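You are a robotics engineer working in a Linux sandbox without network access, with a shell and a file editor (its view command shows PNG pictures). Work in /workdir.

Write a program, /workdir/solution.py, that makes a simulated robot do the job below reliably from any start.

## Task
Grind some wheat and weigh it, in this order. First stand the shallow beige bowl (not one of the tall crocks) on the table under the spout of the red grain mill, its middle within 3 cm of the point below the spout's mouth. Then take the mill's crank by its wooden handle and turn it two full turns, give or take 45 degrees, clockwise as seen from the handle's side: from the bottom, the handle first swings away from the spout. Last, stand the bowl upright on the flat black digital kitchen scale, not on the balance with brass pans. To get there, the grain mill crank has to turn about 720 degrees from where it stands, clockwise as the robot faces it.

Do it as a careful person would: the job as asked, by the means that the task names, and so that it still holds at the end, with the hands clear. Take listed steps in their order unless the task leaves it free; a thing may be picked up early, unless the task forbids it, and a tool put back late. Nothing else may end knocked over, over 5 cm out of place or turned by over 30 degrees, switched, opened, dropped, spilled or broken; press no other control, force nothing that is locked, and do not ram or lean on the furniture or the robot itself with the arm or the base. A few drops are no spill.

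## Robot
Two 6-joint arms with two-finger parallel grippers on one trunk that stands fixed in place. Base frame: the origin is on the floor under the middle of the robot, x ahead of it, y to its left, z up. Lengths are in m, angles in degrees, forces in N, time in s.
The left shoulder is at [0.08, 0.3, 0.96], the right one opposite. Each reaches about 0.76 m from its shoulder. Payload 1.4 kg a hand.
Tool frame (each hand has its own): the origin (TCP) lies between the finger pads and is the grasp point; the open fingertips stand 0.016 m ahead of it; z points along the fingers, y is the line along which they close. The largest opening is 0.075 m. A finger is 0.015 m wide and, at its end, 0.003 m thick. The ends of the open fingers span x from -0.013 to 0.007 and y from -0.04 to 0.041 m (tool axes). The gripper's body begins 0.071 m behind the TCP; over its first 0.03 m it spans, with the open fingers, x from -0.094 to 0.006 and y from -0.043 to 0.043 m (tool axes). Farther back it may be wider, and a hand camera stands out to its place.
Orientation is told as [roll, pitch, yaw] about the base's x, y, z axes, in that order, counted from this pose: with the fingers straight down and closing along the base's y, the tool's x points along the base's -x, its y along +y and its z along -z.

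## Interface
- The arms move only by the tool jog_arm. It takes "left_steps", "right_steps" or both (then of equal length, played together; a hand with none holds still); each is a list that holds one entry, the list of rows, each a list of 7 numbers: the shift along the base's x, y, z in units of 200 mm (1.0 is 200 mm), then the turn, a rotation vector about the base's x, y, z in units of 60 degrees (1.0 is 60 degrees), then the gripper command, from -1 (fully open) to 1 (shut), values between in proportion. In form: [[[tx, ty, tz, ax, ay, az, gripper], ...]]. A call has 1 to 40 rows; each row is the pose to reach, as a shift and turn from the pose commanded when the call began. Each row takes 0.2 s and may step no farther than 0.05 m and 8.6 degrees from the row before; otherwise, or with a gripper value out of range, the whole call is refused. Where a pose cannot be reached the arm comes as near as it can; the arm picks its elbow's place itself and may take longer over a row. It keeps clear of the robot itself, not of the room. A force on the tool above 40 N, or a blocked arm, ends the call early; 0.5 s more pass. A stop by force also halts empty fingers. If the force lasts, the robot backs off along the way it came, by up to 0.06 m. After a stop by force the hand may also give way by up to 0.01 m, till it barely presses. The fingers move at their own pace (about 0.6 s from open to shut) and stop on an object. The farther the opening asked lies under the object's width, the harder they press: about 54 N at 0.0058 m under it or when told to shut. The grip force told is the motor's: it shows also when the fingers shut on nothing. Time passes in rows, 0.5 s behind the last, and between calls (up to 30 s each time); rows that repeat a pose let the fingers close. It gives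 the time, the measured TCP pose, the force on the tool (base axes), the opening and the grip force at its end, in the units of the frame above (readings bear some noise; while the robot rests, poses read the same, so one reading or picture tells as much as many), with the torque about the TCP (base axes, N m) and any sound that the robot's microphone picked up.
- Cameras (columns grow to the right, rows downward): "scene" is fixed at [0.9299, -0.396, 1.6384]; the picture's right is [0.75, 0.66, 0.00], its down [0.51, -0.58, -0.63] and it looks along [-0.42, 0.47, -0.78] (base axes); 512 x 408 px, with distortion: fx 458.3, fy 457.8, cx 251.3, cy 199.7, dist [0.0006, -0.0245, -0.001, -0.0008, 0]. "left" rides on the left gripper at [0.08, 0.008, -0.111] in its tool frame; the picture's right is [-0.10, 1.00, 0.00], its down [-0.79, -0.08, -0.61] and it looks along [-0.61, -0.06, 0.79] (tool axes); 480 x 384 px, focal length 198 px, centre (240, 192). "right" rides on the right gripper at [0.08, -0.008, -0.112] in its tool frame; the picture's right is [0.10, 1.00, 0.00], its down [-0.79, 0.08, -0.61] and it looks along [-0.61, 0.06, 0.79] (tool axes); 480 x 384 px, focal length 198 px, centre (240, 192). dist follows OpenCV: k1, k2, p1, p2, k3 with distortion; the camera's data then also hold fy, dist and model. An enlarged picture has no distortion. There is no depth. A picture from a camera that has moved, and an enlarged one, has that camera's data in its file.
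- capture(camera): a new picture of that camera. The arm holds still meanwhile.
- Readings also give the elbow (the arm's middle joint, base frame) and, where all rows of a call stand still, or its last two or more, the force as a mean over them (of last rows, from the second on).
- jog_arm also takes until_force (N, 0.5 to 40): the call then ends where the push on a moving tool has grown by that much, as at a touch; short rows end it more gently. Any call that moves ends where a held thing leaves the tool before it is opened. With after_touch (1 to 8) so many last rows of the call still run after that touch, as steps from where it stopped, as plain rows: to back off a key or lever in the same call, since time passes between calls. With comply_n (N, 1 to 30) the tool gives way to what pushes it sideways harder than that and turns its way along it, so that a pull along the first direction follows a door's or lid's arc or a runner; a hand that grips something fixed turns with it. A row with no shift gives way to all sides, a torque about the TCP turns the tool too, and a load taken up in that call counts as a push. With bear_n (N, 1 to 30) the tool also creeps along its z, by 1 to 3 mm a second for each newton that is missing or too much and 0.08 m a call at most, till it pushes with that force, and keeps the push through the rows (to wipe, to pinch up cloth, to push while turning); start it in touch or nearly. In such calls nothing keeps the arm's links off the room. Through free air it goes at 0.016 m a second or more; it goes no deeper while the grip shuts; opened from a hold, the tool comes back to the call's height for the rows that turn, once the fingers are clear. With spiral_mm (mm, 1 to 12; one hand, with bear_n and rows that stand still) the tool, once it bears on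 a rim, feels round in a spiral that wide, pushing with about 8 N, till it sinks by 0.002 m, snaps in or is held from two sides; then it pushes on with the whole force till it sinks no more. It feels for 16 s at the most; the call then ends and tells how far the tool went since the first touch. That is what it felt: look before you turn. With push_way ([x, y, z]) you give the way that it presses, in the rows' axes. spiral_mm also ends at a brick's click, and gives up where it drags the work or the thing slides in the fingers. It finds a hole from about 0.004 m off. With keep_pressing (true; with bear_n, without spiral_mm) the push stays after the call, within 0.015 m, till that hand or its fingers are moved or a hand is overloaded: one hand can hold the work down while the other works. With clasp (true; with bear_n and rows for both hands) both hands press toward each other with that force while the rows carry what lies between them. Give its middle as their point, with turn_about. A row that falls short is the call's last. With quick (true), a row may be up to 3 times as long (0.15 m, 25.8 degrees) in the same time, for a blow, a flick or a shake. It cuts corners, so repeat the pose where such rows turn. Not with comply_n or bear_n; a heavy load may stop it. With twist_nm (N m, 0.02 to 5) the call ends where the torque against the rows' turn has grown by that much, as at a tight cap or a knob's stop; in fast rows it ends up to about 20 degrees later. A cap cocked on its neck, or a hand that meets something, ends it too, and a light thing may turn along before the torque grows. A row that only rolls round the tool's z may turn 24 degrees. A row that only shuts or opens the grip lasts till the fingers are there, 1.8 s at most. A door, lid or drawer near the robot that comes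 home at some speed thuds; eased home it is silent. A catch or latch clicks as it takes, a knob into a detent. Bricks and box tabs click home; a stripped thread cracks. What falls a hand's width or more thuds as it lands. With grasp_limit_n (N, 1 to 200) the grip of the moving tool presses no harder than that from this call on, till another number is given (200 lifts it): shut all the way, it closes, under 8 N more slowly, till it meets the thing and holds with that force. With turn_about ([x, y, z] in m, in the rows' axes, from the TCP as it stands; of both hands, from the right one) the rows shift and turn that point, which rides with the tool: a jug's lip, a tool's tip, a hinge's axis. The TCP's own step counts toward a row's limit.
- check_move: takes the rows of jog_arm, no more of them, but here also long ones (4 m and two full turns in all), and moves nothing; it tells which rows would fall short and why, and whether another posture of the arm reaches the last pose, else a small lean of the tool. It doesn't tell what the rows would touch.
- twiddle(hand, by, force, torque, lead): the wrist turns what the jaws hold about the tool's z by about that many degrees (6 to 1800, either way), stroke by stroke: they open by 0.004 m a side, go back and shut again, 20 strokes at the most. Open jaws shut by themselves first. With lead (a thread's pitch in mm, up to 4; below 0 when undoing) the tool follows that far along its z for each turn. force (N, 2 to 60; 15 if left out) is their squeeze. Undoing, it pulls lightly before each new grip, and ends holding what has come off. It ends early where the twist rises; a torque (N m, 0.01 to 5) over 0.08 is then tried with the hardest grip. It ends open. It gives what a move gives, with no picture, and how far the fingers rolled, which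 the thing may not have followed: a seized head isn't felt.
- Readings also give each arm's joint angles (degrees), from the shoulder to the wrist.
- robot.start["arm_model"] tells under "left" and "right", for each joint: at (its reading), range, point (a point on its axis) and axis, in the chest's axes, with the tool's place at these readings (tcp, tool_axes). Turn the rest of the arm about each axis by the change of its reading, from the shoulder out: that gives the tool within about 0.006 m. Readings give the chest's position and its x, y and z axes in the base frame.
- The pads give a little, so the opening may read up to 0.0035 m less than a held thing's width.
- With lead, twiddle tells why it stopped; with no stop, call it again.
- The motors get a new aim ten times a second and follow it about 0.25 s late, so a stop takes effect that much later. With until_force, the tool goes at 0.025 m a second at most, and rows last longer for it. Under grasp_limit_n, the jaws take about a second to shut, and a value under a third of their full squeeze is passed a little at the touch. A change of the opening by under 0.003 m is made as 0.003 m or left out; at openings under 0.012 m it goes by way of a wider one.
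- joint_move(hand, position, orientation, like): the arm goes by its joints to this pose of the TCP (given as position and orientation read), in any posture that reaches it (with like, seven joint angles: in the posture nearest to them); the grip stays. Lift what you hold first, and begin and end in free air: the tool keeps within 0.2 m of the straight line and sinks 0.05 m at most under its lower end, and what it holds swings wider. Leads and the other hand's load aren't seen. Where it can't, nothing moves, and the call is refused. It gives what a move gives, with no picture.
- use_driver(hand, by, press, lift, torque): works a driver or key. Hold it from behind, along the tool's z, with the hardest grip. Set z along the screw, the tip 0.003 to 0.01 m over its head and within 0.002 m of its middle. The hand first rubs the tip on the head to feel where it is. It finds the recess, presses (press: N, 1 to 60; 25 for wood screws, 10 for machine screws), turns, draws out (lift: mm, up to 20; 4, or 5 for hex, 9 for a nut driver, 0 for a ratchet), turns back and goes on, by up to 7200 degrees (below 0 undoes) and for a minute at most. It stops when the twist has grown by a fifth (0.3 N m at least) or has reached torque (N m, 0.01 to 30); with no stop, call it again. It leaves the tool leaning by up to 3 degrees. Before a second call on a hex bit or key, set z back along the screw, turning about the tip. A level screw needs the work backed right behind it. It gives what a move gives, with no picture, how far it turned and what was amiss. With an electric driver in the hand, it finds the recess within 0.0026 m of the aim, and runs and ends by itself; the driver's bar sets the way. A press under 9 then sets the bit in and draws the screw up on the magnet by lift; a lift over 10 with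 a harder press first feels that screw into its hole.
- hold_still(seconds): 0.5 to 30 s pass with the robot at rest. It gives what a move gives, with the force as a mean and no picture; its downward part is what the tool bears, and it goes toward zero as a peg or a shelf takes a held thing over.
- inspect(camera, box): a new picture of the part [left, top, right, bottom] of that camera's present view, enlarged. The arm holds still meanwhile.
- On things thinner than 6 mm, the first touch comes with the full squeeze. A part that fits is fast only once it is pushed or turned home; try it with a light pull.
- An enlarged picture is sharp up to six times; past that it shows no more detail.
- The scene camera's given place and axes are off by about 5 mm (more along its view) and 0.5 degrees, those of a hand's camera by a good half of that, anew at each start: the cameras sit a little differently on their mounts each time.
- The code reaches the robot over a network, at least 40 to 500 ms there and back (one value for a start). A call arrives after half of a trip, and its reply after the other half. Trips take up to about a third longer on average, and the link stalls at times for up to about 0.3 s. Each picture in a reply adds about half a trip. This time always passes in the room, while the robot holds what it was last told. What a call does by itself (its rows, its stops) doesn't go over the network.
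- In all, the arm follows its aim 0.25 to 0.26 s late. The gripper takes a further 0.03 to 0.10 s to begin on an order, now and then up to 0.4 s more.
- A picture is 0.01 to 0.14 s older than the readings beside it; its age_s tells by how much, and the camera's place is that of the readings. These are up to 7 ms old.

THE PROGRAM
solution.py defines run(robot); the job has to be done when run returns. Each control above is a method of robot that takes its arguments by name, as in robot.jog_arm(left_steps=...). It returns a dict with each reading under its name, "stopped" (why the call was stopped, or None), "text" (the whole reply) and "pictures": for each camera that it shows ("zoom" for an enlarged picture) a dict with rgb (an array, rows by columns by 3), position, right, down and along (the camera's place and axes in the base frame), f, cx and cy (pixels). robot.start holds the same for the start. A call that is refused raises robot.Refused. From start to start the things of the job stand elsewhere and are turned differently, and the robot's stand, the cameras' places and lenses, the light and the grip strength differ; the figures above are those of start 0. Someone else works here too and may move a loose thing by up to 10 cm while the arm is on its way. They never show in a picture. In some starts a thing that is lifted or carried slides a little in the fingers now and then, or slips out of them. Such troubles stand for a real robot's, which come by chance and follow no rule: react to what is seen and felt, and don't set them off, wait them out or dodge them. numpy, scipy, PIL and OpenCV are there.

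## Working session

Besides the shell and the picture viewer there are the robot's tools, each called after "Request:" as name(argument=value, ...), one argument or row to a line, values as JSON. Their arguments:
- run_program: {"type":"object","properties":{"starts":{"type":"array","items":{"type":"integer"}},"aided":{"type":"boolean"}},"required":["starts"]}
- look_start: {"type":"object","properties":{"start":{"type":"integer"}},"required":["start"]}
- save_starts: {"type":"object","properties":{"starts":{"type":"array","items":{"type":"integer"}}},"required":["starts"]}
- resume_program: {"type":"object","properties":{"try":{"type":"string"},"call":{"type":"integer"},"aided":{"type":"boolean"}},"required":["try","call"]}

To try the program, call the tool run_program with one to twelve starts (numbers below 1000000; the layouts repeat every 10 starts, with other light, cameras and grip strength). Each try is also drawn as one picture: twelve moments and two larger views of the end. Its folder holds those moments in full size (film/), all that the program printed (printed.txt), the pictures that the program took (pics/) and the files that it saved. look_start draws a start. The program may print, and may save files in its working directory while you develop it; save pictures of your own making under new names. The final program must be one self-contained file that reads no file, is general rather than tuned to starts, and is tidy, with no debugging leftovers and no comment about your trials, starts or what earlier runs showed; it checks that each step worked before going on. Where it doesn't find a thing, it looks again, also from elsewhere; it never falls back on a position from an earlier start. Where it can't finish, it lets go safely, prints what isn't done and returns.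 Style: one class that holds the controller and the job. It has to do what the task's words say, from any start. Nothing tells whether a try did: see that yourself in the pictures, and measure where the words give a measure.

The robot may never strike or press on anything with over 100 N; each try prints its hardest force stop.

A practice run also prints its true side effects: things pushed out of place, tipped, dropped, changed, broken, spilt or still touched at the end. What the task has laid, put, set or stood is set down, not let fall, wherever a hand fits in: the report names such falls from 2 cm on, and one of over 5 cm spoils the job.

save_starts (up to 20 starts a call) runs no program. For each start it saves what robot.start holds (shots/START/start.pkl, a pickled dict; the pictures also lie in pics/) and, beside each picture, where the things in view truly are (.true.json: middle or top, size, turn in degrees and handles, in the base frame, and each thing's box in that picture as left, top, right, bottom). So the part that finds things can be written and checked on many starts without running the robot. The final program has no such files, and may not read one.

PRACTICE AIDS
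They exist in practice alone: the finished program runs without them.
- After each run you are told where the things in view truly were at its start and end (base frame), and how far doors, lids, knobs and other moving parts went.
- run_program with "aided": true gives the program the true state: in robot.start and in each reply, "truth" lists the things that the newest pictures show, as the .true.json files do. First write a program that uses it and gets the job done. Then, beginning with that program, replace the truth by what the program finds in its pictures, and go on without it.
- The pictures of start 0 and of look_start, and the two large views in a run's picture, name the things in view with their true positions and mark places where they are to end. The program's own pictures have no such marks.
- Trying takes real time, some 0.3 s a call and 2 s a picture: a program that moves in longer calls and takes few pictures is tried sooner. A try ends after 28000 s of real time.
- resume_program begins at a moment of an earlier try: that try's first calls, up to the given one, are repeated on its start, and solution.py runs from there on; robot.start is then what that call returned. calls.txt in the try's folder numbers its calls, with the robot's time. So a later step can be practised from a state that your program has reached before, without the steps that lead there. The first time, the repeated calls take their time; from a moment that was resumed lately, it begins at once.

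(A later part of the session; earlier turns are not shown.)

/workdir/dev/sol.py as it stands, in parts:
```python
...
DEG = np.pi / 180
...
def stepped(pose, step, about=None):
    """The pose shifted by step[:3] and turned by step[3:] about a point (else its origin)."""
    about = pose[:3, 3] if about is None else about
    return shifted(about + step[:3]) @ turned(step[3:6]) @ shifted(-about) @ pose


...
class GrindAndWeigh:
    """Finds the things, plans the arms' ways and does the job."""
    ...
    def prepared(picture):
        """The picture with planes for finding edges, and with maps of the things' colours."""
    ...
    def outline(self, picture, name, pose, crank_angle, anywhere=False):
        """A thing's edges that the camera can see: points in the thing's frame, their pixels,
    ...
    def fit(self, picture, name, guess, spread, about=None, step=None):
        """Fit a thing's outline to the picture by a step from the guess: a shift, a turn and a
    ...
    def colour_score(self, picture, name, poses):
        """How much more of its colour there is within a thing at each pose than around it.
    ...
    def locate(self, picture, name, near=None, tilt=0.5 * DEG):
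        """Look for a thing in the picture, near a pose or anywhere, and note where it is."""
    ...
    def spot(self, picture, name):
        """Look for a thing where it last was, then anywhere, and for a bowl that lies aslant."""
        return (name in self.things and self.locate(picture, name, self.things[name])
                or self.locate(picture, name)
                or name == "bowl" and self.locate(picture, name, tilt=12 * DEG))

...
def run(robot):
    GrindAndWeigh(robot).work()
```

View /workdir/pics/mont.png

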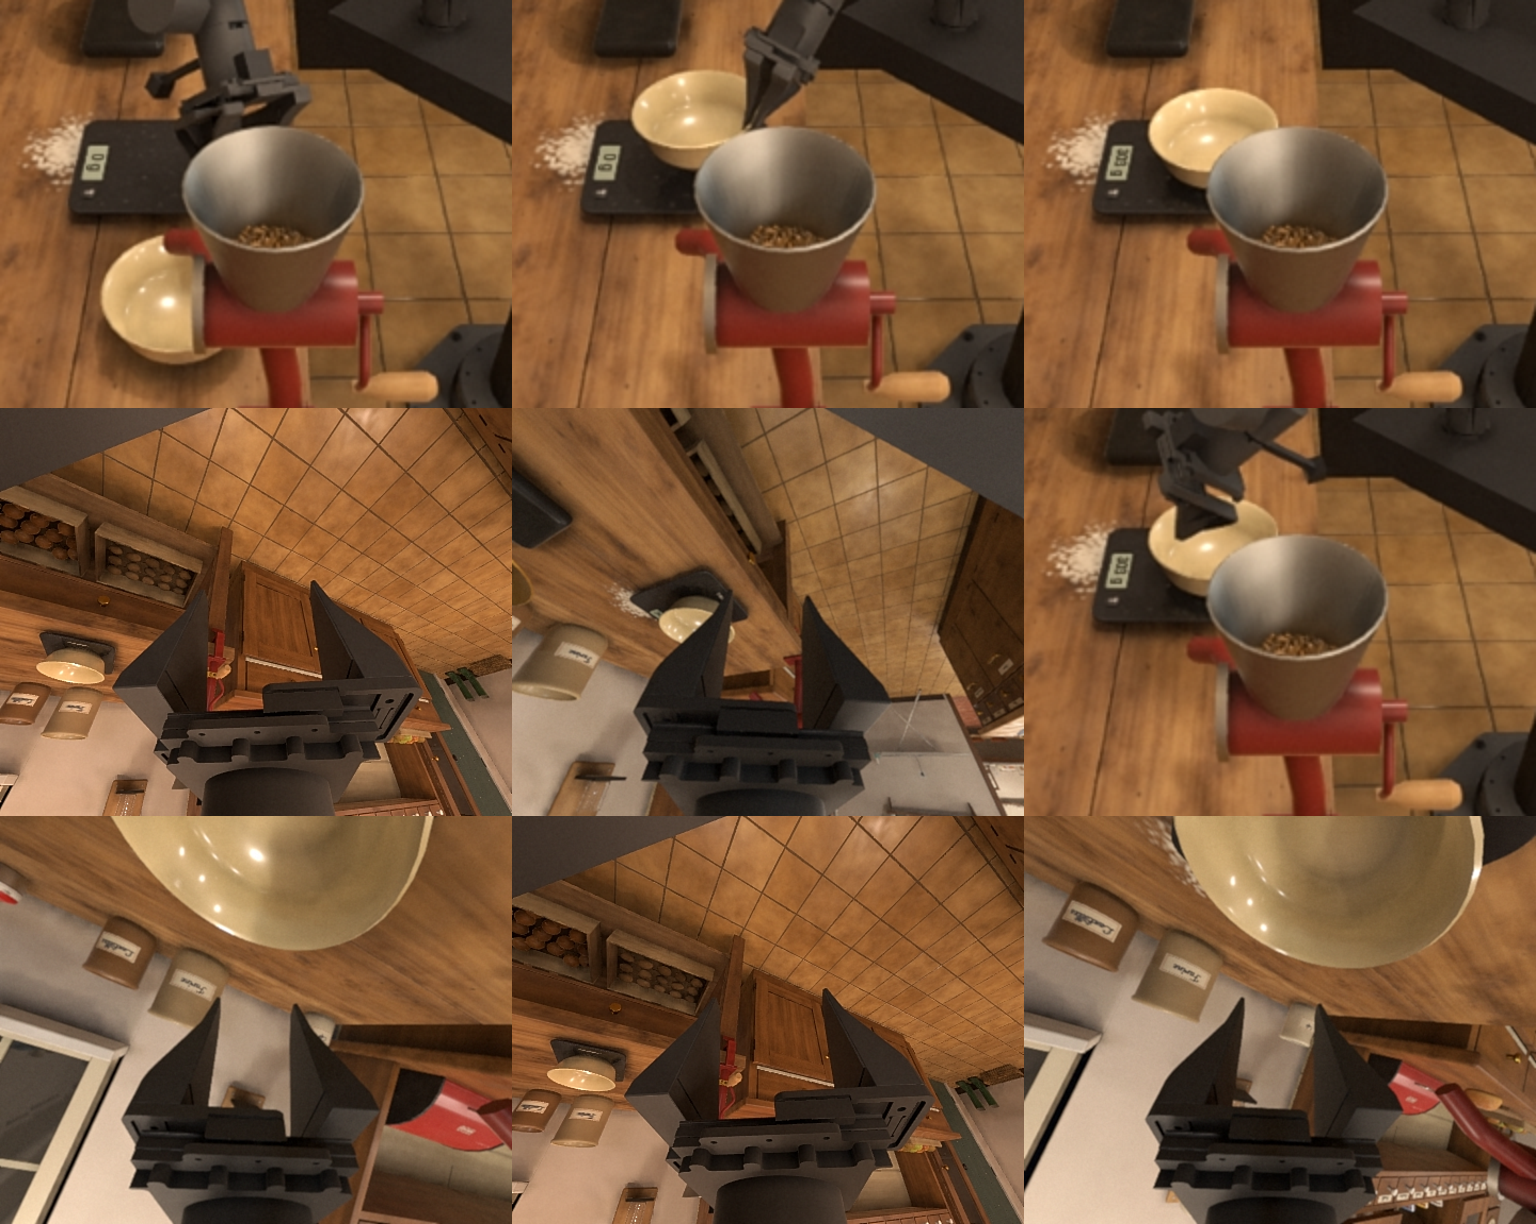

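```bash
cd /workdir/dev; export OMP_NUM_THREADS=1; cat > t38.py <<'EOF'
import sys,glob,json,pickle,types
from PIL import Image
from sol import *
np.set_printoptions(suppress=True,precision=3)
def load(f):
    d=json.load(open(f[:-4]+'.json'))
    p={k:(np.array(v) if isinstance(v,list) else v) for k,v in d.items()};p['rgb']=np.array(Image.open(f).convert('RGB'));return p
def go(run,lo=0):
    s=int(run.split('start')[1]);lay=s%10
    j=GrindAndWeigh(types.SimpleNamespace(start=pickle.load(open(f'/workdir/shots/{lay}/start.pkl','rb'))))
    j.hidden=lambda p,pts,px: np.zeros(len(pts),bool)
    for f in sorted(glob.glob(f'/workdir/runs/{run}/pics/*_scene.png')):
        p=j.prepared(load(f))
        if 'mill' not in j.things and not j.locate(p,'mill'): continue
        p['position']=p['position']+j.scene_shift
        okb=j.spot(p,'bowl'); txt=''
        if 'scale' in j.things:
            T=j.things['scale'];sp=np.array([0.02,0.02,0.015,.5*DEG,.5*DEG,10*DEG,2*DEG]);m,st=j.fit(p,'scale',T,sp)
            txt=f"match {m:.2f} share {j.outline(p,'scale',T,0)[-1]:.2f} colour {j.colour_score(p,'scale',stepped(T,st)):.2f} step {(st[:3]*1e3).round()}"
        ok=j.spot(p,'scale')
        if int(f[-13:-10])>=lo: print(f[-13:-10],'bowl',okb and j.things['bowl'][:3,3],'scale',ok and j.things['scale'][:3,3],txt)
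if __name__=='__main__': go(sys.argv[1],int(sys.argv[2]))
EOF
python t38.py 042_start134 0
```

```text
000 bowl [ 0.915 -0.302  0.84 ] scale [ 0.574 -0.335  0.84 ] 
001 bowl [ 0.915 -0.302  0.84 ] scale [ 0.574 -0.336  0.84 ] match 0.77 share 1.00 colour 0.53 step [4. 6. 7.]
002 bowl [ 0.915 -0.302  0.84 ] scale [ 0.573 -0.335  0.84 ] match 0.74 share 1.00 colour 0.54 step [5. 7. 8.]
003 bowl [ 0.915 -0.302  0.84 ] scale [ 0.573 -0.335  0.84 ] match 0.73 share 1.00 colour 0.54 step [6. 8. 9.]
017 bowl [ 0.915 -0.302  0.84 ] scale False match 0.44 share 1.00 colour 0.28 step [18.  4.  8.]
057 bowl [ 0.671 -0.163  0.84 ] scale [ 0.573 -0.337  0.84 ] match 0.76 share 0.84 colour 0.54 step [ 1. -1.  1.]
064 bowl [ 0.695 -0.23   0.84 ] scale False match 0.59 share 0.79 colour 0.40 step [ 8. 12. 11.]
070 bowl [ 0.695 -0.23   0.84 ] scale [ 0.574 -0.334  0.84 ] match 0.72 share 0.79 colour 0.45 step [ 9. 14. 13.]
076 bowl [ 0.695 -0.23   0.84 ] scale False match 0.66 share 0.79 colour 0.40 step [ 9. 12. 13.]
092 bowl [ 0.713 -0.163  0.84 ] scale False match 0.56 share 1.00 colour 0.38 step [11. 27. 23.]
100 bowl [ 0.711 -0.159  0.84 ] scale [ 0.573 -0.335  0.84 ] match 0.77 share 1.00 colour 0.53 step [5. 5. 8.]
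106 bowl [ 0.711 -0.159  0.84 ] scale [ 0.574 -0.336  0.84 ] match 0.73 share 1.00 colour 0.52 step [5. 6. 7.]
125 bowl [ 0.711 -0.159  0.84 ] scale [ 0.574 -0.336  0.84 ] match 0.74 share 1.00 colour 0.53 step [4. 5. 7.]
140 bowl [ 0.711 -0.159  0.84 ] scale [ 0.573 -0.335  0.84 ] match 0.77 share 1.00 colour 0.53 step [5. 7. 8.]
154 bowl [ 0.711 -0.159  0.84 ] scale [ 0.573 -0.335  0.84 ] match 0.77 share 1.00 colour 0.52 step [5. 6. 8.]
166 bowl [ 0.711 -0.159  0.84 ] scale [ 0.574 -0.336  0.84 ] match 0.77 share 1.00 colour 0.53 step [5. 6. 7.]
176 bowl [ 0.711 -0.159  0.84 ] scale False match 0.58 share 1.00 colour 0.40 step [ 6. 19. 15.]
193 bowl [ 0.535 -0.349  0.858] scale False match 0.58 share 0.79 colour 0.35 step [ 4. 16. 10.]
196 bowl False scale False match 0.55 share 0.79 colour 0.37 step [ 7. 21. 17.]
202 bowl False scale False match 0.67 share 0.79 colour 0.33 step [5. 7. 8.]
203 bowl False scale False match 0.57 share 0.79 colour 0.37 step [ 4. 15. 10.]
219 bowl False scale False match 0.51 share 0.79 colour 0.21 step [-3. 12. 10.]
226 bowl False scale False match 0.65 share 0.79 colour 0.33 step [5. 6. 7.]
227 bowl False scale False match 0.67 share 0.79 colour 0.32 step [5. 7. 7.]
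242 bowl False scale False match 0.60 share 0.79 colour 0.31 step [10. 26. 20.]
249 bowl False scale False match 0.66 share 0.79 colour 0.33 step [5. 7. 7.]
250 bowl False scale False match 0.66 share 0.79 colour 0.33 step [5. 6. 6.]
265 bowl False scale False match 0.62 share 0.79 colour 0.30 step [11. 27. 21.]
272 bowl False scale False match 0.67 share 0.79 colour 0.33 step [5. 7. 7.]
273 bowl False scale False match 0.66 share 0.79 colour 0.32 step [5. 6. 6.]
288 bowl False scale False match 0.45 share 0.79 colour 0.26 step [-2. 13. 11.]
295 bowl False scale False match 0.69 share 0.79 colour 0.33 step [5. 7. 8.]
296 bowl False scale False match 0.68 share 0.79 colour 0.33 step [6. 8. 9.]
311 bowl False scale False match 0.58 share 0.79 colour 0.30 step [12. 29. 23.]
318 bowl False scale False match 0.54 share 0.79 colour 0.37 step [ 5. 17. 12.]
319 bowl False scale False match 0.66 share 0.79 colour 0.33 step [5. 7. 7.]
332 bowl False scale False match 0.70 share 0.79 colour 0.32 step [6. 7. 7.]
339 bowl False scale False match 0.55 share 0.79 colour 0.37 step [ 6. 19. 14.]
340 bowl False scale False match 0.66 share 0.79 colour 0.32 step [5. 6. 6.]
353 bowl False scale False match 0.68 share 0.79 colour 0.32 step [6. 9. 9.]
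360 bowl False scale False match 0.66 share 0.79 colour 0.32 step [5. 7. 7.]
361 bowl False scale False match 0.68 share 0.79 colour 0.33 step [5. 6. 7.]
```

```bash
cd /workdir; cmp solution.py dev/sol.py; ls dev | head -100; wc -l solution.py; ls
```

```text
__pycache__
bak1
bak2
bak3
bak4
bak5
bak6
bak7
bak8
base.py
base2.py
build.sh
cal.pkl
depth.py
dev.sh
e1.py
e2.py
ed.py
fakerobot.py
hov.py
kin.py
lay.py
m8.py
millfit.py
mix.py
mk.sh
mont.py
old_p5.txt
p1_head.py
p2_arm.py
p3_see.py
p4_move.py
p5_job.py
plan.py
prb.sh
probe.py
r1.py
r2.py
replay.py
sol.py
spout.py
spout2.py
t1.py
t10.py
t11.py
t12.py
t13.py
t14.py
t15.py
t16.py
t17.py
t18.py
t19.py
t2.py
t20.py
t21.py
t22.py
t23.py
t24.py
t25.py
t26.py
t27.py
t28.py
t29.py
t3.py
t30.py
t31.py
t32.py
t33.py
t34.py
t35.py
t36.py
t37.py
t38.py
t4.py
t5.py
t6.py
t7.py
t8.py
t9.py
tri.py
var.sh
view.py
vis.py
wrap.py
x1.py
x2.py
x3.py
x4.py
x5.py
x6.py
x7.py
x8.py
xv.py
1259 solution.py
__pycache__
dev
pics
runs
shots
solution.py
start0
```

```bash
cd /workdir; cat solution.py | sed -n 1,520p
```

```text
"""Grind wheat and weigh it: bowl under the spout, two turns of the crank, bowl onto the scale.

Poses are 4 x 4 matrices, lengths metres, angles radians. Things are found by fitting their
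outlines to the scene camera's picture. Before each grip the same fit in the hand's own camera
tells how far the hand truly is from where it is read.
"""
import cv2
import numpy as np
from scipy.optimize import least_squares
from scipy.sparse.csgraph import dijkstra
from scipy.spatial.distance import cdist
from scipy.spatial.transform import Rotation

DEG = np.pi / 180
AHEAD, LEFT, UP = np.eye(3)
SIDES = {"left": 1, "right": -1}
OTHER = {"left": "right", "right": "left"}
ROW_UNITS = np.repeat([0.2, 60 * DEG], 3)
FINGERS_DOWN = np.diag([-1.0, 1.0, -1.0])

# The arms.
SHOULDER_JOINT = np.array([0.06, 0.3, 0.96])
UPPER_ARM, FOREARM, WRIST, HAND, TCP_OFFSET = 0.264, 0.2522, 0.074, 0.1664, 0.0438
ELBOW_STRAIGHT = 13.77 * DEG
JOINT_LOW = np.array([-148, -88, 2, -88, 8, -118]) * DEG
JOINT_HIGH = np.array([148, 118, 175, 88, 172, 118]) * DEG
JOINT_FRICTION = np.array([0.15, 0.55, 0.35, 0.3, 0.2, 0.2]) * DEG
JOINT_LEVER = np.array([0.55, 0.55, 0.45, 0.25, 0.2, 0.12])
PARKING = np.array([(-swing, lift, 75 - lift, 65, 90, 0)
                    for swing in (10, 35, 60, 85) for lift in (-30, -55)]) * DEG
LOOKOUTS = np.array([(swing, -20, 100, 84, 90, 0) for swing in (10, -25, 45)]) * DEG
WIDE_OPEN = 0.075
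FINGER = np.array([(0.006, 0, 0.016), (-0.004, 0.003, 0.016), (0.002, 0, -0.07),
                   (-0.094, 0, -0.055), (0.002, 0.026, -0.052), (-0.094, 0.026, -0.055)])
PALM = np.array([(x, y, z) for x in (0, -0.094) for y in (-0.044, 0.044) for z in (-0.068, -0.11)])

# Round parts are cones: (one end, other end, their radii, which end circles show as edges).
# The mill's frame: origin on the crank's axle, x along it over the table, z up.
TABLE_HEIGHT, TABLE_DEPTH = 0.84, 0.6
AXLE_HEIGHT = 0.2
MILL_CAP = ((0.109, 0, 0), (0.117, 0, 0), (0.037, 0.037), (1, 1))
HOPPER = ((0.06, 0, 0.025), (0.06, 0, 0.1255), (0.033, 0.0603), (0, 1))
MILL_CLAMP = [((0.017, -0.029, -0.2), (0.082, 0.029, -0.191)),
              ((0.004, -0.0135, -0.285), (0.0145, 0.0135, -0.189))]
MILL = [((-0.002, 0, 0), (0.109, 0, 0), (0.0325, 0.0325), (1, 0)), MILL_CAP,
        ((-0.024, 0, 0), (-0.002, 0, 0), (0.0085, 0.0085), (1, 0)), HOPPER,
        ((0.088, -0.0196, -0.009), (0.12, -0.09, -0.03), (0.012, 0.012), (0, 0)),
        ((0.12, -0.09, -0.03), (0.144, -0.119, -0.06), (0.012, 0.012), (0, 1)),
        ((0.045, 0, -0.19), (0.0467, 0, -0.12), (0.014, 0.014), (0, 0)),
        ((0.0467, 0, -0.12), (0.058, 0, -0.025), (0.014, 0.014), (0, 0))]
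CRANK = [((-0.0814, 0, -0.12), (-0.0732, 0, -0.12), (0.0082, 0.013), (1, 1)),
         ((-0.0732, 0, -0.12), (-0.0378, 0, -0.12), (0.013, 0.012), (0, 0)),
         ((-0.0378, 0, -0.12), (-0.0186, 0, -0.12), (0.012, 0.0057), (0, 0)),
         ((-0.015, 0, 0), (-0.015, -0.016, -0.04), (0.0045, 0.0045), (0, 0)),
         ((-0.015, -0.016, -0.04), (-0.015, 0.016, -0.079), (0.0045, 0.0045), (0, 0)),
         ((-0.015, 0.016, -0.079), (-0.015, 0, -0.12), (0.0045, 0.0045), (0, 0))]
HANDLE = np.array([-0.056, 0, -0.12])

# The bowl's and the scale's frames stand on the table; the scale's x points to its display.
BOWL_RADIUS, BOWL_HEIGHT, WALL_LEAN = 0.075, 0.061, 15 * DEG
BOWL_PROFILE = [(0.041, 0), (0.054, 0.01), (0.0635, 0.022), (0.0695, 0.04), (BOWL_RADIUS, 0.06)]
BOWL_BULK = [((0, 0, 0), (0, 0, BOWL_HEIGHT), (0.058, BOWL_RADIUS), (0, 0))]
SCALE_CORNER = np.array([0.11, 0.085, 0.018])

# The bowl's goals: where it is to stand in the frame of the mill or the scale, and how exactly.
PLACES = {"mill": np.array([0.152, -0.125, -AXLE_HEIGHT]), "scale": np.array([-0.016, 0, 0.018])}
TOLERANCES = {"mill": 0.013, "scale": 0.019}

# Boxes to keep out of: the robot's own, and in the mill's frame the table, whatever stands at
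# the back of it, and whatever adjoins its end.
TRUNK = [((-0.07, -0.45, 0), (0.16, 0.45, 0.86)), ((-0.07, -0.025, 0), (-0.02, 0.025, 2))]
SHOULDER = [((0.06, 0.3, 0.86), (0.06, 0.3, 1.0), (0.09, 0.062), (0, 0))]
PARKED_ARM = ((0, 0.13, 0.86), (0.14, 0.6, 1.3))
TABLE = ((0.015, -3, -2), (2, 0.07, -AXLE_HEIGHT))
SURROUNDINGS = [((0.49, -3, -2), (2, 3, 0.05)), ((0.15, 0.1, -2), (2, 3, 0.3))]


def unit(vector):
    return vector / np.maximum(np.linalg.norm(vector, axis=-1, keepdims=True), 1e-12)


def shifted(vector):
    """Pose(s) that shift by the vector(s)."""
    vector = np.asarray(vector, float)
    pose = np.tile(np.eye(4), vector.shape[:-1] + (1, 1))
    pose[..., :3, 3] = vector
    return pose


def turned(axis, angle=1.0):
    """Pose(s) that turn about the axis by the angle(s), times the axis' length."""
    vector = np.multiply.outer(angle, np.asarray(axis, float))
    pose = shifted(0 * vector)
    matrices = Rotation.from_rotvec(vector.reshape(-1, 3)).as_matrix()
    pose[..., :3, :3] = matrices.reshape(vector.shape + (3,))
    return pose


def carried(pose, points):
    """Points given in the pose's frame, in the frame around it."""
    return points @ np.swapaxes(pose[..., :3, :3], -1, -2) + (
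        pose[..., None, :3, 3] if pose.ndim > 2 else pose[:3, 3])


def local(pose, points):
    """Points in the pose's own frame."""
    return (points - pose[:3, 3]) @ pose[:3, :3]


def difference(start, end):
    """The shift and the rotation vector, in base axes, from one pose to another."""
    turn = Rotation.from_matrix(end[:3, :3] @ start[:3, :3].T).as_rotvec()
    return np.r_[end[:3, 3] - start[:3, 3], turn]


def stepped(pose, step, about=None):
    """The pose shifted by step[:3] and turned by step[3:] about a point (else its origin)."""
    about = pose[:3, 3] if about is None else about
    return shifted(about + step[:3]) @ turned(step[3:6]) @ shifted(-about) @ pose


def ramp(value, zero, one):
    return np.clip((value - zero) / (one - zero), 0, 1)


def ring(radius, height, count):
    angle = np.linspace(0, 2 * np.pi, count, endpoint=False)
    return np.column_stack([radius * np.cos(angle), radius * np.sin(angle), np.full(count, height)])


def box_gap(points, low, high):
    """Signed distance of points from a box."""
    beyond = np.maximum(np.asarray(low) - points, points - np.asarray(high))
    return np.linalg.norm(np.maximum(beyond, 0), axis=-1) + np.minimum(beyond.max(-1), 0)


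def cone_gap(points, cones):
    """Signed distance of points from the nearest of some cones."""
    gap = np.full(points.shape[:-1], np.inf)
    for start, end, radii, _ in cones:
        axis = np.subtract(end, start)
        length = np.linalg.norm(axis)
        offset = points - start
        along = offset @ (axis / length)
        across = np.sqrt(np.maximum((offset * offset).sum(-1) - along * along, 0))
        side = across - np.interp(along, [0, length], radii)
        cap = np.maximum(-along, along - length)
        gap = np.minimum(gap, np.minimum(np.maximum(side, cap), 0)
                         + np.hypot(np.maximum(side, 0), np.maximum(cap, 0)))
    return gap


def shadowed(points, eye, centres, radii):
    """Which points lie behind any of the balls, seen from the eye."""
    offset = centres - points[:, None]
    along = np.einsum("pbk,pk->pb", offset, unit(eye - points))
    return ((along > 0) & (along < np.linalg.norm(eye - points, axis=1)[:, None])
            & ((offset ** 2).sum(2) - along ** 2 < radii ** 2)).any(1)


def corners(low, high):
    return np.array(np.meshgrid(*zip(low, high))).reshape(3, -1).T


def cone_points(cone):
    """Points round both ends of a cone."""
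    axis = unit(np.subtract(cone[1], cone[0]))
    aside = unit(np.cross(axis, LEFT))
    out = ring(1, 0, 10) @ np.array([aside, np.cross(axis, aside), axis])
    return np.concatenate([end + radius * out for end, radius in zip(cone[:2], cone[2])])


def placed(pose, cones):
    return [(*carried(pose, np.array(cone[:2], float)), *cone[2:]) for cone in cones]


BOWL_SURFACE = np.concatenate([ring(radius, height, 72) for radius, height in BOWL_PROFILE])
SCALE_SURFACE = np.concatenate([corner + ring(0.012, 0, 16) for corner in corners(
    (0.014, 0.014, 0) - SCALE_CORNER * [1, 1, -0.2], SCALE_CORNER - (0.014, 0.014, 0.001))])
SCALE_DISPLAY = ring(0.009, 0.018, 8) + [0.086, -0.004, 0]

# Points that have each thing's colour, and points around it that don't.
SQUARE = ring(1, 0, 24) / abs(ring(1, 0, 24)).max(1, keepdims=True)
PROBES = {
    "mill": (np.concatenate([np.linspace(*MILL[k][:2], 4) for k in (0, 4, 5, 6, 7)]),
             np.r_[ring(0.03, 0.1, 4), ring(0.11, 0.03, 8), ring(0.08, -0.14, 8)] + 0.055 * AHEAD),
    "bowl": (np.r_[ring(0.03, BOWL_HEIGHT, 8), ring(0.062, BOWL_HEIGHT, 16)],
             ring(0.092, BOWL_HEIGHT, 24)),
    "scale": (np.r_[0.5 * SQUARE[::3], SQUARE] * (SCALE_CORNER - 0.015) + 0.015 * UP,
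              SQUARE * (SCALE_CORNER + 0.02) + 0.01 * UP)}

# Pinches of the bowl's wall. They differ in the place round the rim, in style (which finger is
# inside, how far the hand leans along the wall) and in tipping: a hand that has to stretch out
# flatter than the wall stands tips the bowl as the fingers shut, and rights it on the way.
PINCH_OPENING, PINCH_HEIGHT, CARRYING_HEIGHT, DROOP = 0.05, 0.054, 0.04, 0.025
PINCH_GRID = (10, 14, 72)
PINCH_STEPS = np.indices(PINCH_GRID).reshape(3, -1)
TIPPINGS, STYLES, RIM_PLACES = PINCH_STEPS[0] * 7 * DEG, PINCH_STEPS[1], PINCH_STEPS[2] * 5 * DEG
PINCHES = (turned(UP, RIM_PLACES) @ shifted([BOWL_RADIUS - 0.002, 0, BOWL_HEIGHT])
           @ turned(LEFT, WALL_LEAN + TIPPINGS)
           @ shifted(np.outer(0.015 * np.sin(TIPPINGS), AHEAD) - 0.008 * UP)
           @ turned(unit(AHEAD + LEFT), np.pi) @ turned(UP, STYLES // 7 * np.pi)
           @ turned(LEFT, -(5 + STYLES % 7 * 10) * DEG) @ shifted(0.005 * AHEAD))
PINCHES_ALOFT = shifted(np.outer(-CARRYING_HEIGHT * ramp(TIPPINGS, 0, 42 * DEG), UP)) @ PINCHES
TIPPING_EASE = np.where(TIPPINGS > 0, 0.9 - TIPPINGS / (140 * DEG), 1)
# The bowl is round, so the hand may swivel it as it goes: which pinches may follow on which.
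PINCH_CHANGES = np.array([(-righting, 0, swivel)
                          for righting in (0, 1) for swivel in (0, 1, -1, 2, -2)])
NEXT_PINCHES = np.ravel_multi_index(PINCH_STEPS[:, None] + PINCH_CHANGES.T[..., None], PINCH_GRID,
                                    mode=("clip", "clip", "wrap"))
# How the joints of a stretched arm give under the bowl, and the steps of a tipping pinch:
# the opening, and how many times that sag the arm bears down with.
JOINT_SAG = np.array([0, 1.4, 0.9, 5.5, 0, 0]) * DEG
TIPPING_IN = ((0.048, 0.9), (0.04, 1.2), (0.032, 1.2), (0.024, 1.2), (0.017, 1), (0.011, 0.5),
              (0, -0.4))


def off_the_rim(poses, part=1.0):
    """Poses on the way to and from pinches: back along the middle line of the three-cornered
    fingers, and higher up the flatter the hand lies."""
    back = turned(LEFT, 22 * DEG) @ shifted(-0.08 * part * UP) @ turned(LEFT, -22 * DEG)
    rise = 0.03 * part * ramp(abs(poses[..., 2, 1]), 0.5, 0.95)
    return shifted(np.multiply.outer(rise, UP)) @ poses @ back


# Grips of the crank's handle from its free end, with the crank at the bottom.
HANDLE_IN_HAND = np.array([-0.012, 0, -0.01])
HANDLE_GRIPS = np.array([shifted(HANDLE) @ turned(AHEAD, roll * DEG)
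                         @ turned(LEFT, (90 + lean) * DEG) @ shifted(-HANDLE_IN_HAND)
                         for roll in range(0, 360, 10) for lean in range(-20, 41, 10)])
HANDLE_LEANS = abs(np.arcsin(HANDLE_GRIPS[:, 0, 0]) / DEG + 20)
BACKED_OFF = shifted(-0.07 * UP)
FULL_TURNS = 720 * DEG


class GrindAndWeigh:
    """Finds the things, plans the arms' ways and does the job."""

    def __init__(self, robot):
        self.robot = robot
        self.reading = robot.start
        self.aim = {hand: self.read_pose(hand) for hand in SIDES}
        self.opening = dict.fromkeys(SIDES, WIDE_OPEN)
        self.error = dict.fromkeys(SIDES, (np.eye(4), np.eye(4)))
        self.lead = dict.fromkeys(SIDES, np.zeros(6))
        self.things = {}
        self.scene_shift = np.zeros(3)
        self.crank_angle = 0.0
        self.beyond_scale = []
        self.disliked_grips = {hand: 0.003 * HANDLE_LEANS for hand in SIDES}
        self.parked, self.looked = set(), set()
        self.random = np.random.default_rng(0)

    # ------------------------------------------------------------------ the arms' geometry

    @staticmethod
    def forward(hand, joints):
        """The tool's pose, and shoulder, elbow, the two wrist joints and the wrist motor."""
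        side = SIDES[hand]
        swing, lift, elbow, pitch, bend, roll = np.moveaxis(joints[..., None], -2, 0)
        out = AHEAD * np.cos(swing) - side * LEFT * np.sin(swing)

        def leaning(angle):
            return out * np.sin(angle) + UP * np.cos(angle)

        shoulder = SHOULDER_JOINT * [1, side, 1] + 0.02 * out
        middle = shoulder + UPPER_ARM * leaning(lift)
        wrist = middle + FOREARM * leaning(lift + elbow - ELBOW_STRAIGHT)
        link, below = leaning(lift + elbow + pitch), leaning(lift + elbow + pitch + np.pi / 2)
        knuckle = wrist + WRIST * link
        z = link * np.sin(bend) - side * np.cross(UP, out) * np.cos(bend)
        x = below * np.cos(roll) - side * np.cross(z, below) * np.sin(roll)
        pose = shifted(knuckle + HAND * z + TCP_OFFSET * x)
        pose[..., :3, :3] = np.stack([x, np.cross(z, x), z], -1)
        return pose, (shoulder, middle, wrist, knuckle, knuckle - 0.06 * below)

    @staticmethod
    def inverse(hand, pose):
        """The joint angles for tool pose(s), and how much reach is left over."""
        side = SIDES[hand]
        x, z = pose[..., :3, 0], pose[..., :3, 2]
        knuckle = pose[..., :3, 3] - HAND * z - TCP_OFFSET * x - SHOULDER_JOINT * [1, side, 1]
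        out = unit(knuckle * [1, 1, 0])
        lean = (np.arctan2((z * out).sum(-1), z[..., 2]) + np.pi / 2) % (2 * np.pi) - np.pi / 2
        far = (knuckle * out).sum(-1) - 0.02 - WRIST * np.sin(lean)
        high = knuckle[..., 2] - WRIST * np.cos(lean)
        span = np.hypot(far, high)
        fold = np.arccos(np.clip((span ** 2 - UPPER_ARM ** 2 - FOREARM ** 2)
                                 / (2 * UPPER_ARM * FOREARM), -1, np.cos(4 * DEG)))
        lift = np.arctan2(far, high) - np.arctan2(FOREARM * np.sin(fold),
                                                  UPPER_ARM + FOREARM * np.cos(fold))
        below = out * np.cos(lean)[..., None] - UP * np.sin(lean)[..., None]
        joints = [-side * np.arctan2(out[..., 1], out[..., 0]), lift, fold + ELBOW_STRAIGHT,
                  lean - lift - fold - ELBOW_STRAIGHT,
                  np.arccos(np.clip(-side * (z * np.cross(UP, out)).sum(-1), -1, 1)),
                  -side * np.arctan2((x * np.cross(z, below)).sum(-1), (x * below).sum(-1))]
        return np.stack(joints, -1), UPPER_ARM + FOREARM - span

    def read_pose(self, hand):
        pose = shifted(self.reading[hand + "_position"])
        turn = Rotation.from_euler("xyz", self.reading[hand + "_orientation"], degrees=True)
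        pose[:3, :3] = turn.as_matrix() @ FINGERS_DOWN
        return pose

    def read_joints(self, hand):
        return np.delete(self.reading[hand + "_joint angles"], 2) * DEG

    def truly(self, hand, read):
        """Where the hand is among the things when it is read at this pose."""
        shift, turn = self.error[hand]
        return shift @ read @ turn

    def as_read(self, hand, true):
        shift, turn = self.error[hand]
        return np.linalg.inv(shift) @ true @ turn.T

    def balls(self, hand, joints, opening):
        """Centres and radii of balls that cover the arm; the last nine are its links."""
        pose, (shoulder, elbow, wrist, knuckle, motor) = self.forward(hand, joints)
        tool = [(-0.044, 0, z, 0.031) for z in (-0.1, -0.135, -0.17)]
        tool += [(x, y, -0.068, 0.016) for x in (-0.082, -0.044, -0.006) for y in (-0.03, 0, 0.03)]
        tool += [(0.085, 0, -0.115, 0.018), (0.045, 0, -0.12, 0.01), (0.01, 0, -0.12, 0.01),
                 (-0.082, 0, -0.09, 0.016)]
        finger = [(x, 0.018, -0.049, 0.011) for x in (-0.086, -0.058, -0.03, -0.002)]
        finger += [(-0.035, 0.008, -0.024, 0.008), (0, 0.008, -0.02, 0.008),
                   (-0.014, 0.003, -0.002, 0.005), (0.002, 0.001, 0.011, 0.006)]
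        tool += [(x, s * (y + opening / 2), z, r) for x, y, z, r in finger for s in (1, -1)]
        tool = np.array(tool)
        links = [motor, (wrist + motor) / 2, wrist, shoulder + 0.7 * (elbow - shoulder)]
        links += [elbow + (wrist - elbow) * part for part in (0, 0.2, 0.4, 0.6, 0.8)]
        centres = [carried(self.truly(hand, pose), tool[:, :3]),
                   np.stack(links, -2) + self.error[hand][0][:3, 3]]
        radii = np.r_[tool[:, 3], 0.038, 0.035, 0.04, 0.035, 0.05, 0.045, 0.04, 0.035, 0.035]
        return np.concatenate(centres, -2), radii

    def present_balls(self, hand):
        return self.balls(hand, self.read_joints(hand), self.opening[hand])

    # ------------------------------------------------------------------ seeing

    @staticmethod
    def project(picture, points):
        """Pixels of points in the base frame; those behind the camera land far outside."""
        ray = points - picture["position"]
        depth = np.maximum(ray @ picture["along"], 1e-3)
        x, y = ray @ picture["right"] / depth, ray @ picture["down"] / depth
        k1, k2, p1, p2, k3 = picture.get("dist", np.zeros(5))
        square = np.minimum(x * x + y * y, 1)
        gain = 1 + square * (k1 + square * (k2 + square * k3))
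        u = x * gain + 2 * p1 * x * y + p2 * (square + 2 * x * x)
        v = y * gain + 2 * p2 * x * y + p1 * (square + 2 * y * y)
        pixels = np.stack([picture["cx"] + picture["f"] * u,
                           picture["cy"] + picture.get("fy", picture["f"]) * v], -1)
        return np.where(depth[..., None] > 0.02, np.clip(pixels, -1e4, 1e4), -1e4)

    @staticmethod
    def sample(plane, pixels):
        """A picture's values at pixels, zero outside it."""
        flat = pixels.reshape(-1, 2).astype(np.float32)
        grid = np.resize(flat, (len(flat) // 512 + 1, 512, 2))
        values = cv2.remap(plane, grid, None, cv2.INTER_LINEAR)
        values = values.reshape((-1,) + plane.shape[2:])[:len(flat)]
        return values.reshape(pixels.shape[:-1] + plane.shape[2:])

    @staticmethod
    def prepared(picture):
        """The picture with planes for finding edges, and with maps of the things' colours."""
        rgb = cv2.GaussianBlur(np.asarray(picture["rgb"], np.float32), (0, 0), 1.0)
        red, green, blue = np.moveaxis(np.log(rgb + 8), 2, 0)
        redness, yellowness, light = red - green, green - blue, (red + green + blue) / 3
        return dict(picture, planes=np.dstack([0.4 * light, 1.5 * redness, yellowness]),
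                    mill=ramp(redness - yellowness, 0.05, 0.3),
                    bowl=(ramp(redness, 0.33, 0.22) * ramp(yellowness, 0.2, 0.3)
                          * ramp(yellowness, 0.7, 0.55)),
                    scale=ramp(redness + yellowness, 0.62, 0.42) * ramp(light, 5.0, 4.65),
                    brass=ramp(yellowness - redness, 0.35, 0.55))

    def picture(self, camera):
        """A new picture, with the camera put where it is believed to be."""
        picture = self.prepared(self.robot.capture(camera=camera)["pictures"][camera])
        if camera == "scene":
            return dict(picture, position=picture["position"] + self.scene_shift)
        change = self.whereabouts(camera) @ np.linalg.inv(self.read_pose(camera))
        axes = {name: change[:3, :3] @ picture[name] for name in ("right", "down", "along")}
        picture.update(axes, position=carried(change, picture["position"]), hand=camera)
        return dict(picture, gripper=self.gripper_mask(picture, camera, self.whereabouts(camera)))

    def gripper_mask(self, picture, hand, pose):
        """Where a hand's camera sees its own gripper."""
        finger = FINGER + self.reading[hand + "_grip_width"] / 2 * LEFT
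        mask = np.zeros(picture["rgb"].shape[:2], np.float32)
        for part in (PALM, finger, finger * [1, -1, 1]):
            self.paint(mask, self.project(picture, carried(pose, part)), 1)
        return cv2.dilate(mask, np.ones((9, 9)))

    @staticmethod
    def paint(canvas, pixels, value):
        cv2.fillConvexPoly(canvas, cv2.convexHull(np.round(pixels).astype(np.int32)), value)

    @staticmethod
    def cone_outline(cones, eye, spacing):
        """Points on the cones' edges as seen from the eye, the edges' ways, and ways outward."""
        parts = []
        for start, end, radii, circles in cones:
            ends = np.array([start, end], float)
            length = np.linalg.norm(ends[1] - ends[0])
            axis = (ends[1] - ends[0]) / length
            along = (eye - ends[0]) @ axis
            toward = eye - ends[0] - along * axis
            cosine = (radii[0] + (radii[1] - radii[0]) * along / length) / np.linalg.norm(toward)
            toward = unit(toward)
            aside = np.cross(axis, toward)
            for sign in (1, -1) if abs(cosine) < 1 else ():
                out = cosine * toward + sign * np.sqrt(1 - cosine ** 2) * aside
                first, last = ends + np.outer(radii, out)
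                count = int(length / spacing) + 1
                points = first + np.outer((np.arange(count) + 0.5) / count, last - first)
                parts.append(np.broadcast_arrays(points, unit(last - first), out))
            for centre, radius, shows in zip(ends, radii, circles):
                if shows:
                    out = ring(1, 0, max(12, int(2 * np.pi * radius / spacing)))
                    out = out @ np.array([toward, aside, axis])
                    parts.append((centre + radius * out, np.cross(axis, out), out))
        return np.concatenate(parts, 1)

    @staticmethod
    def hull_outline(surface, eye, spacing):
        """As cone_outline, for the silhouette of a convex thing given by points on its surface."""
        along = unit(surface.mean(0) - eye)
        aside = unit(np.cross(along, [0.01, 0, 1]))
        rays = (surface - eye) @ np.array([aside, np.cross(along, aside), along]).T
        hull = cv2.convexHull(np.float32(rays[:, :2] / rays[:, 2:]), returnPoints=False)[:, 0]
        loop = surface[np.r_[hull, hull[0]]]
        length = np.r_[0, np.linalg.norm(np.diff(loop, axis=0), axis=1).cumsum()]
        points = np.column_stack([np.interp(np.arange(0, length[-1], spacing), length, column)
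                                  for column in loop.T])
        ways = unit(np.roll(points, -1, 0) - np.roll(points, 1, 0))
        return np.array([points, ways, unit(points - surface.mean(0))])

    def edges(self, name, eye, crank):
        """A thing's edges as in cone_outline, in its own frame, and which are the crank's."""
        if name == "mill":
            parts = [self.hull_outline(corners(*box), eye, 0.004) for box in MILL_CLAMP]
            parts += [self.cone_outline(cones, eye, 0.004) for cones in (MILL, crank)]
        elif name == "bowl":
            rim = ring(BOWL_RADIUS, BOWL_HEIGHT - 0.001, 90)
            out = unit(rim * [1, 1, 0])
            near = ((eye - rim) * (out - WALL_LEAN * UP)).sum(1) > 0.03
            parts = [self.hull_outline(BOWL_SURFACE, eye, 0.005),
                     np.array([rim, np.cross(UP, out), out])[:, near]]
        else:
            parts = [self.hull_outline(SCALE_SURFACE, eye, 0.005)]
        points, ways, outward = np.concatenate(parts, 1)
        moving = np.arange(len(points)) >= len(points) - parts[-1].shape[1] * (name == "mill")
        return points, ways, outward, moving

    def outline(self, picture, name, pose, crank_angle, anywhere=False):
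        """A thing's edges that the camera can see: points in the thing's frame, their pixels,
        the outward normals there, which points are the crank's, and the share that is in view."""
        eye = local(pose, picture["position"])
        crank = placed(turned(AHEAD, crank_angle), CRANK)
        points, ways, outward, moving = self.edges(name, eye, crank)
        steps = np.r_[0:0.02:0.004, 0.02:0.26:0.012] / 0.26
        sight = (eye - points) * np.minimum(1, 0.26 / np.linalg.norm(eye - points, axis=1))[:, None]
        rays = points[:, None] + sight[:, None] * steps[:, None]
        facing = np.ones(len(points), bool)
        if name == "mill":
            gaps = [box_gap(rays, *box) for box in MILL_CLAMP + [TABLE]]
            facing = np.min(gaps + [cone_gap(rays, MILL + crank)], (0, 2)) > -0.0007
        world, rays = carried(pose, points), carried(pose, rays)
        pixels = self.project(picture, world)
        seen = facing & ((pixels > 4) & (pixels < np.array(picture["rgb"].shape[1::-1]) - 5)).all(1)
        if name != "mill":
            seen &= cone_gap(local(self.things["mill"], rays), MILL).min(1) > 0.002
        if name == "scale":
            seen &= self.sample(picture["brass"], pixels) < 0.5
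            if "bowl" in self.things:
                seen &= cone_gap(local(self.things["bowl"], rays), BOWL_BULK).min(1) > 0.004
        seen = facing if anywhere else seen & ~self.hidden(picture, world, pixels)
        tangent = unit(self.project(picture, carried(pose, points + 1e-4 * ways)) - pixels)
        normal = tangent[:, ::-1] * [1, -1]
        away = self.project(picture, carried(pose, points + 1e-4 * outward)) - pixels
        normal *= np.where((normal * away).sum(1) < 0, -1, 1)[:, None]
        share = seen.sum() / max(facing.sum(), 1)
        return points[seen], pixels[seen], normal[seen], moving[seen], share

    def hidden(self, picture, points, pixels):
        """Which points the robot hides from the camera."""
        hidden = np.zeros(len(points), bool)
        if "gripper" in picture:
            hidden |= self.sample(picture["gripper"], pixels) > 0
        for hand in SIDES:
            if hand != picture.get("hand"):
                centres, radii = self.present_balls(hand)
                hidden |= shadowed(points, picture["position"], centres, radii + 0.008)
        return hidden

    def find_edges(self, picture, pixels, normals, reach):
        """How far along each normal the nearest clear edge lies, and how clear it is."""
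        steps = np.arange(-reach - 2.0, reach + 2.5)
        lines = pixels[:, None] + normals[:, None] * steps[:, None]
        profile = self.sample(picture["planes"], lines)
        slope = np.linalg.norm(profile[:, 2:] - profile[:, :-2], axis=2)
        steps = steps[1:-1]
        liking = np.minimum(slope, 0.12 + 0.2 * slope) * np.exp(-0.5 * (steps / reach) ** 2)
        best = np.clip(liking.argmax(1), 1, len(steps) - 2)
        before, peak, after = (slope[np.arange(len(best)), best + k] for k in (-1, 0, 1))
        fine = 0.5 * (before - after) / np.minimum(before - 2 * peak + after, -1e-6)
        return steps[best] + np.clip(fine, -1, 1), peak

    def fit(self, picture, name, guess, spread, about=None, step=None):
        """Fit a thing's outline to the picture by a step from the guess: a shift, a turn and a
        turn of the crank, each likely within its spread. Gives the share of edges that match,
        and the step."""
        step = np.zeros(7) if step is None else step
        match = 0.0
        for reach in (8, 6, 4, 3, 2):
            start = step[6]
            points, pixels, normals, moving, share = self.outline(
                picture, name, stepped(guess, step, about), self.crank_angle + start)
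```

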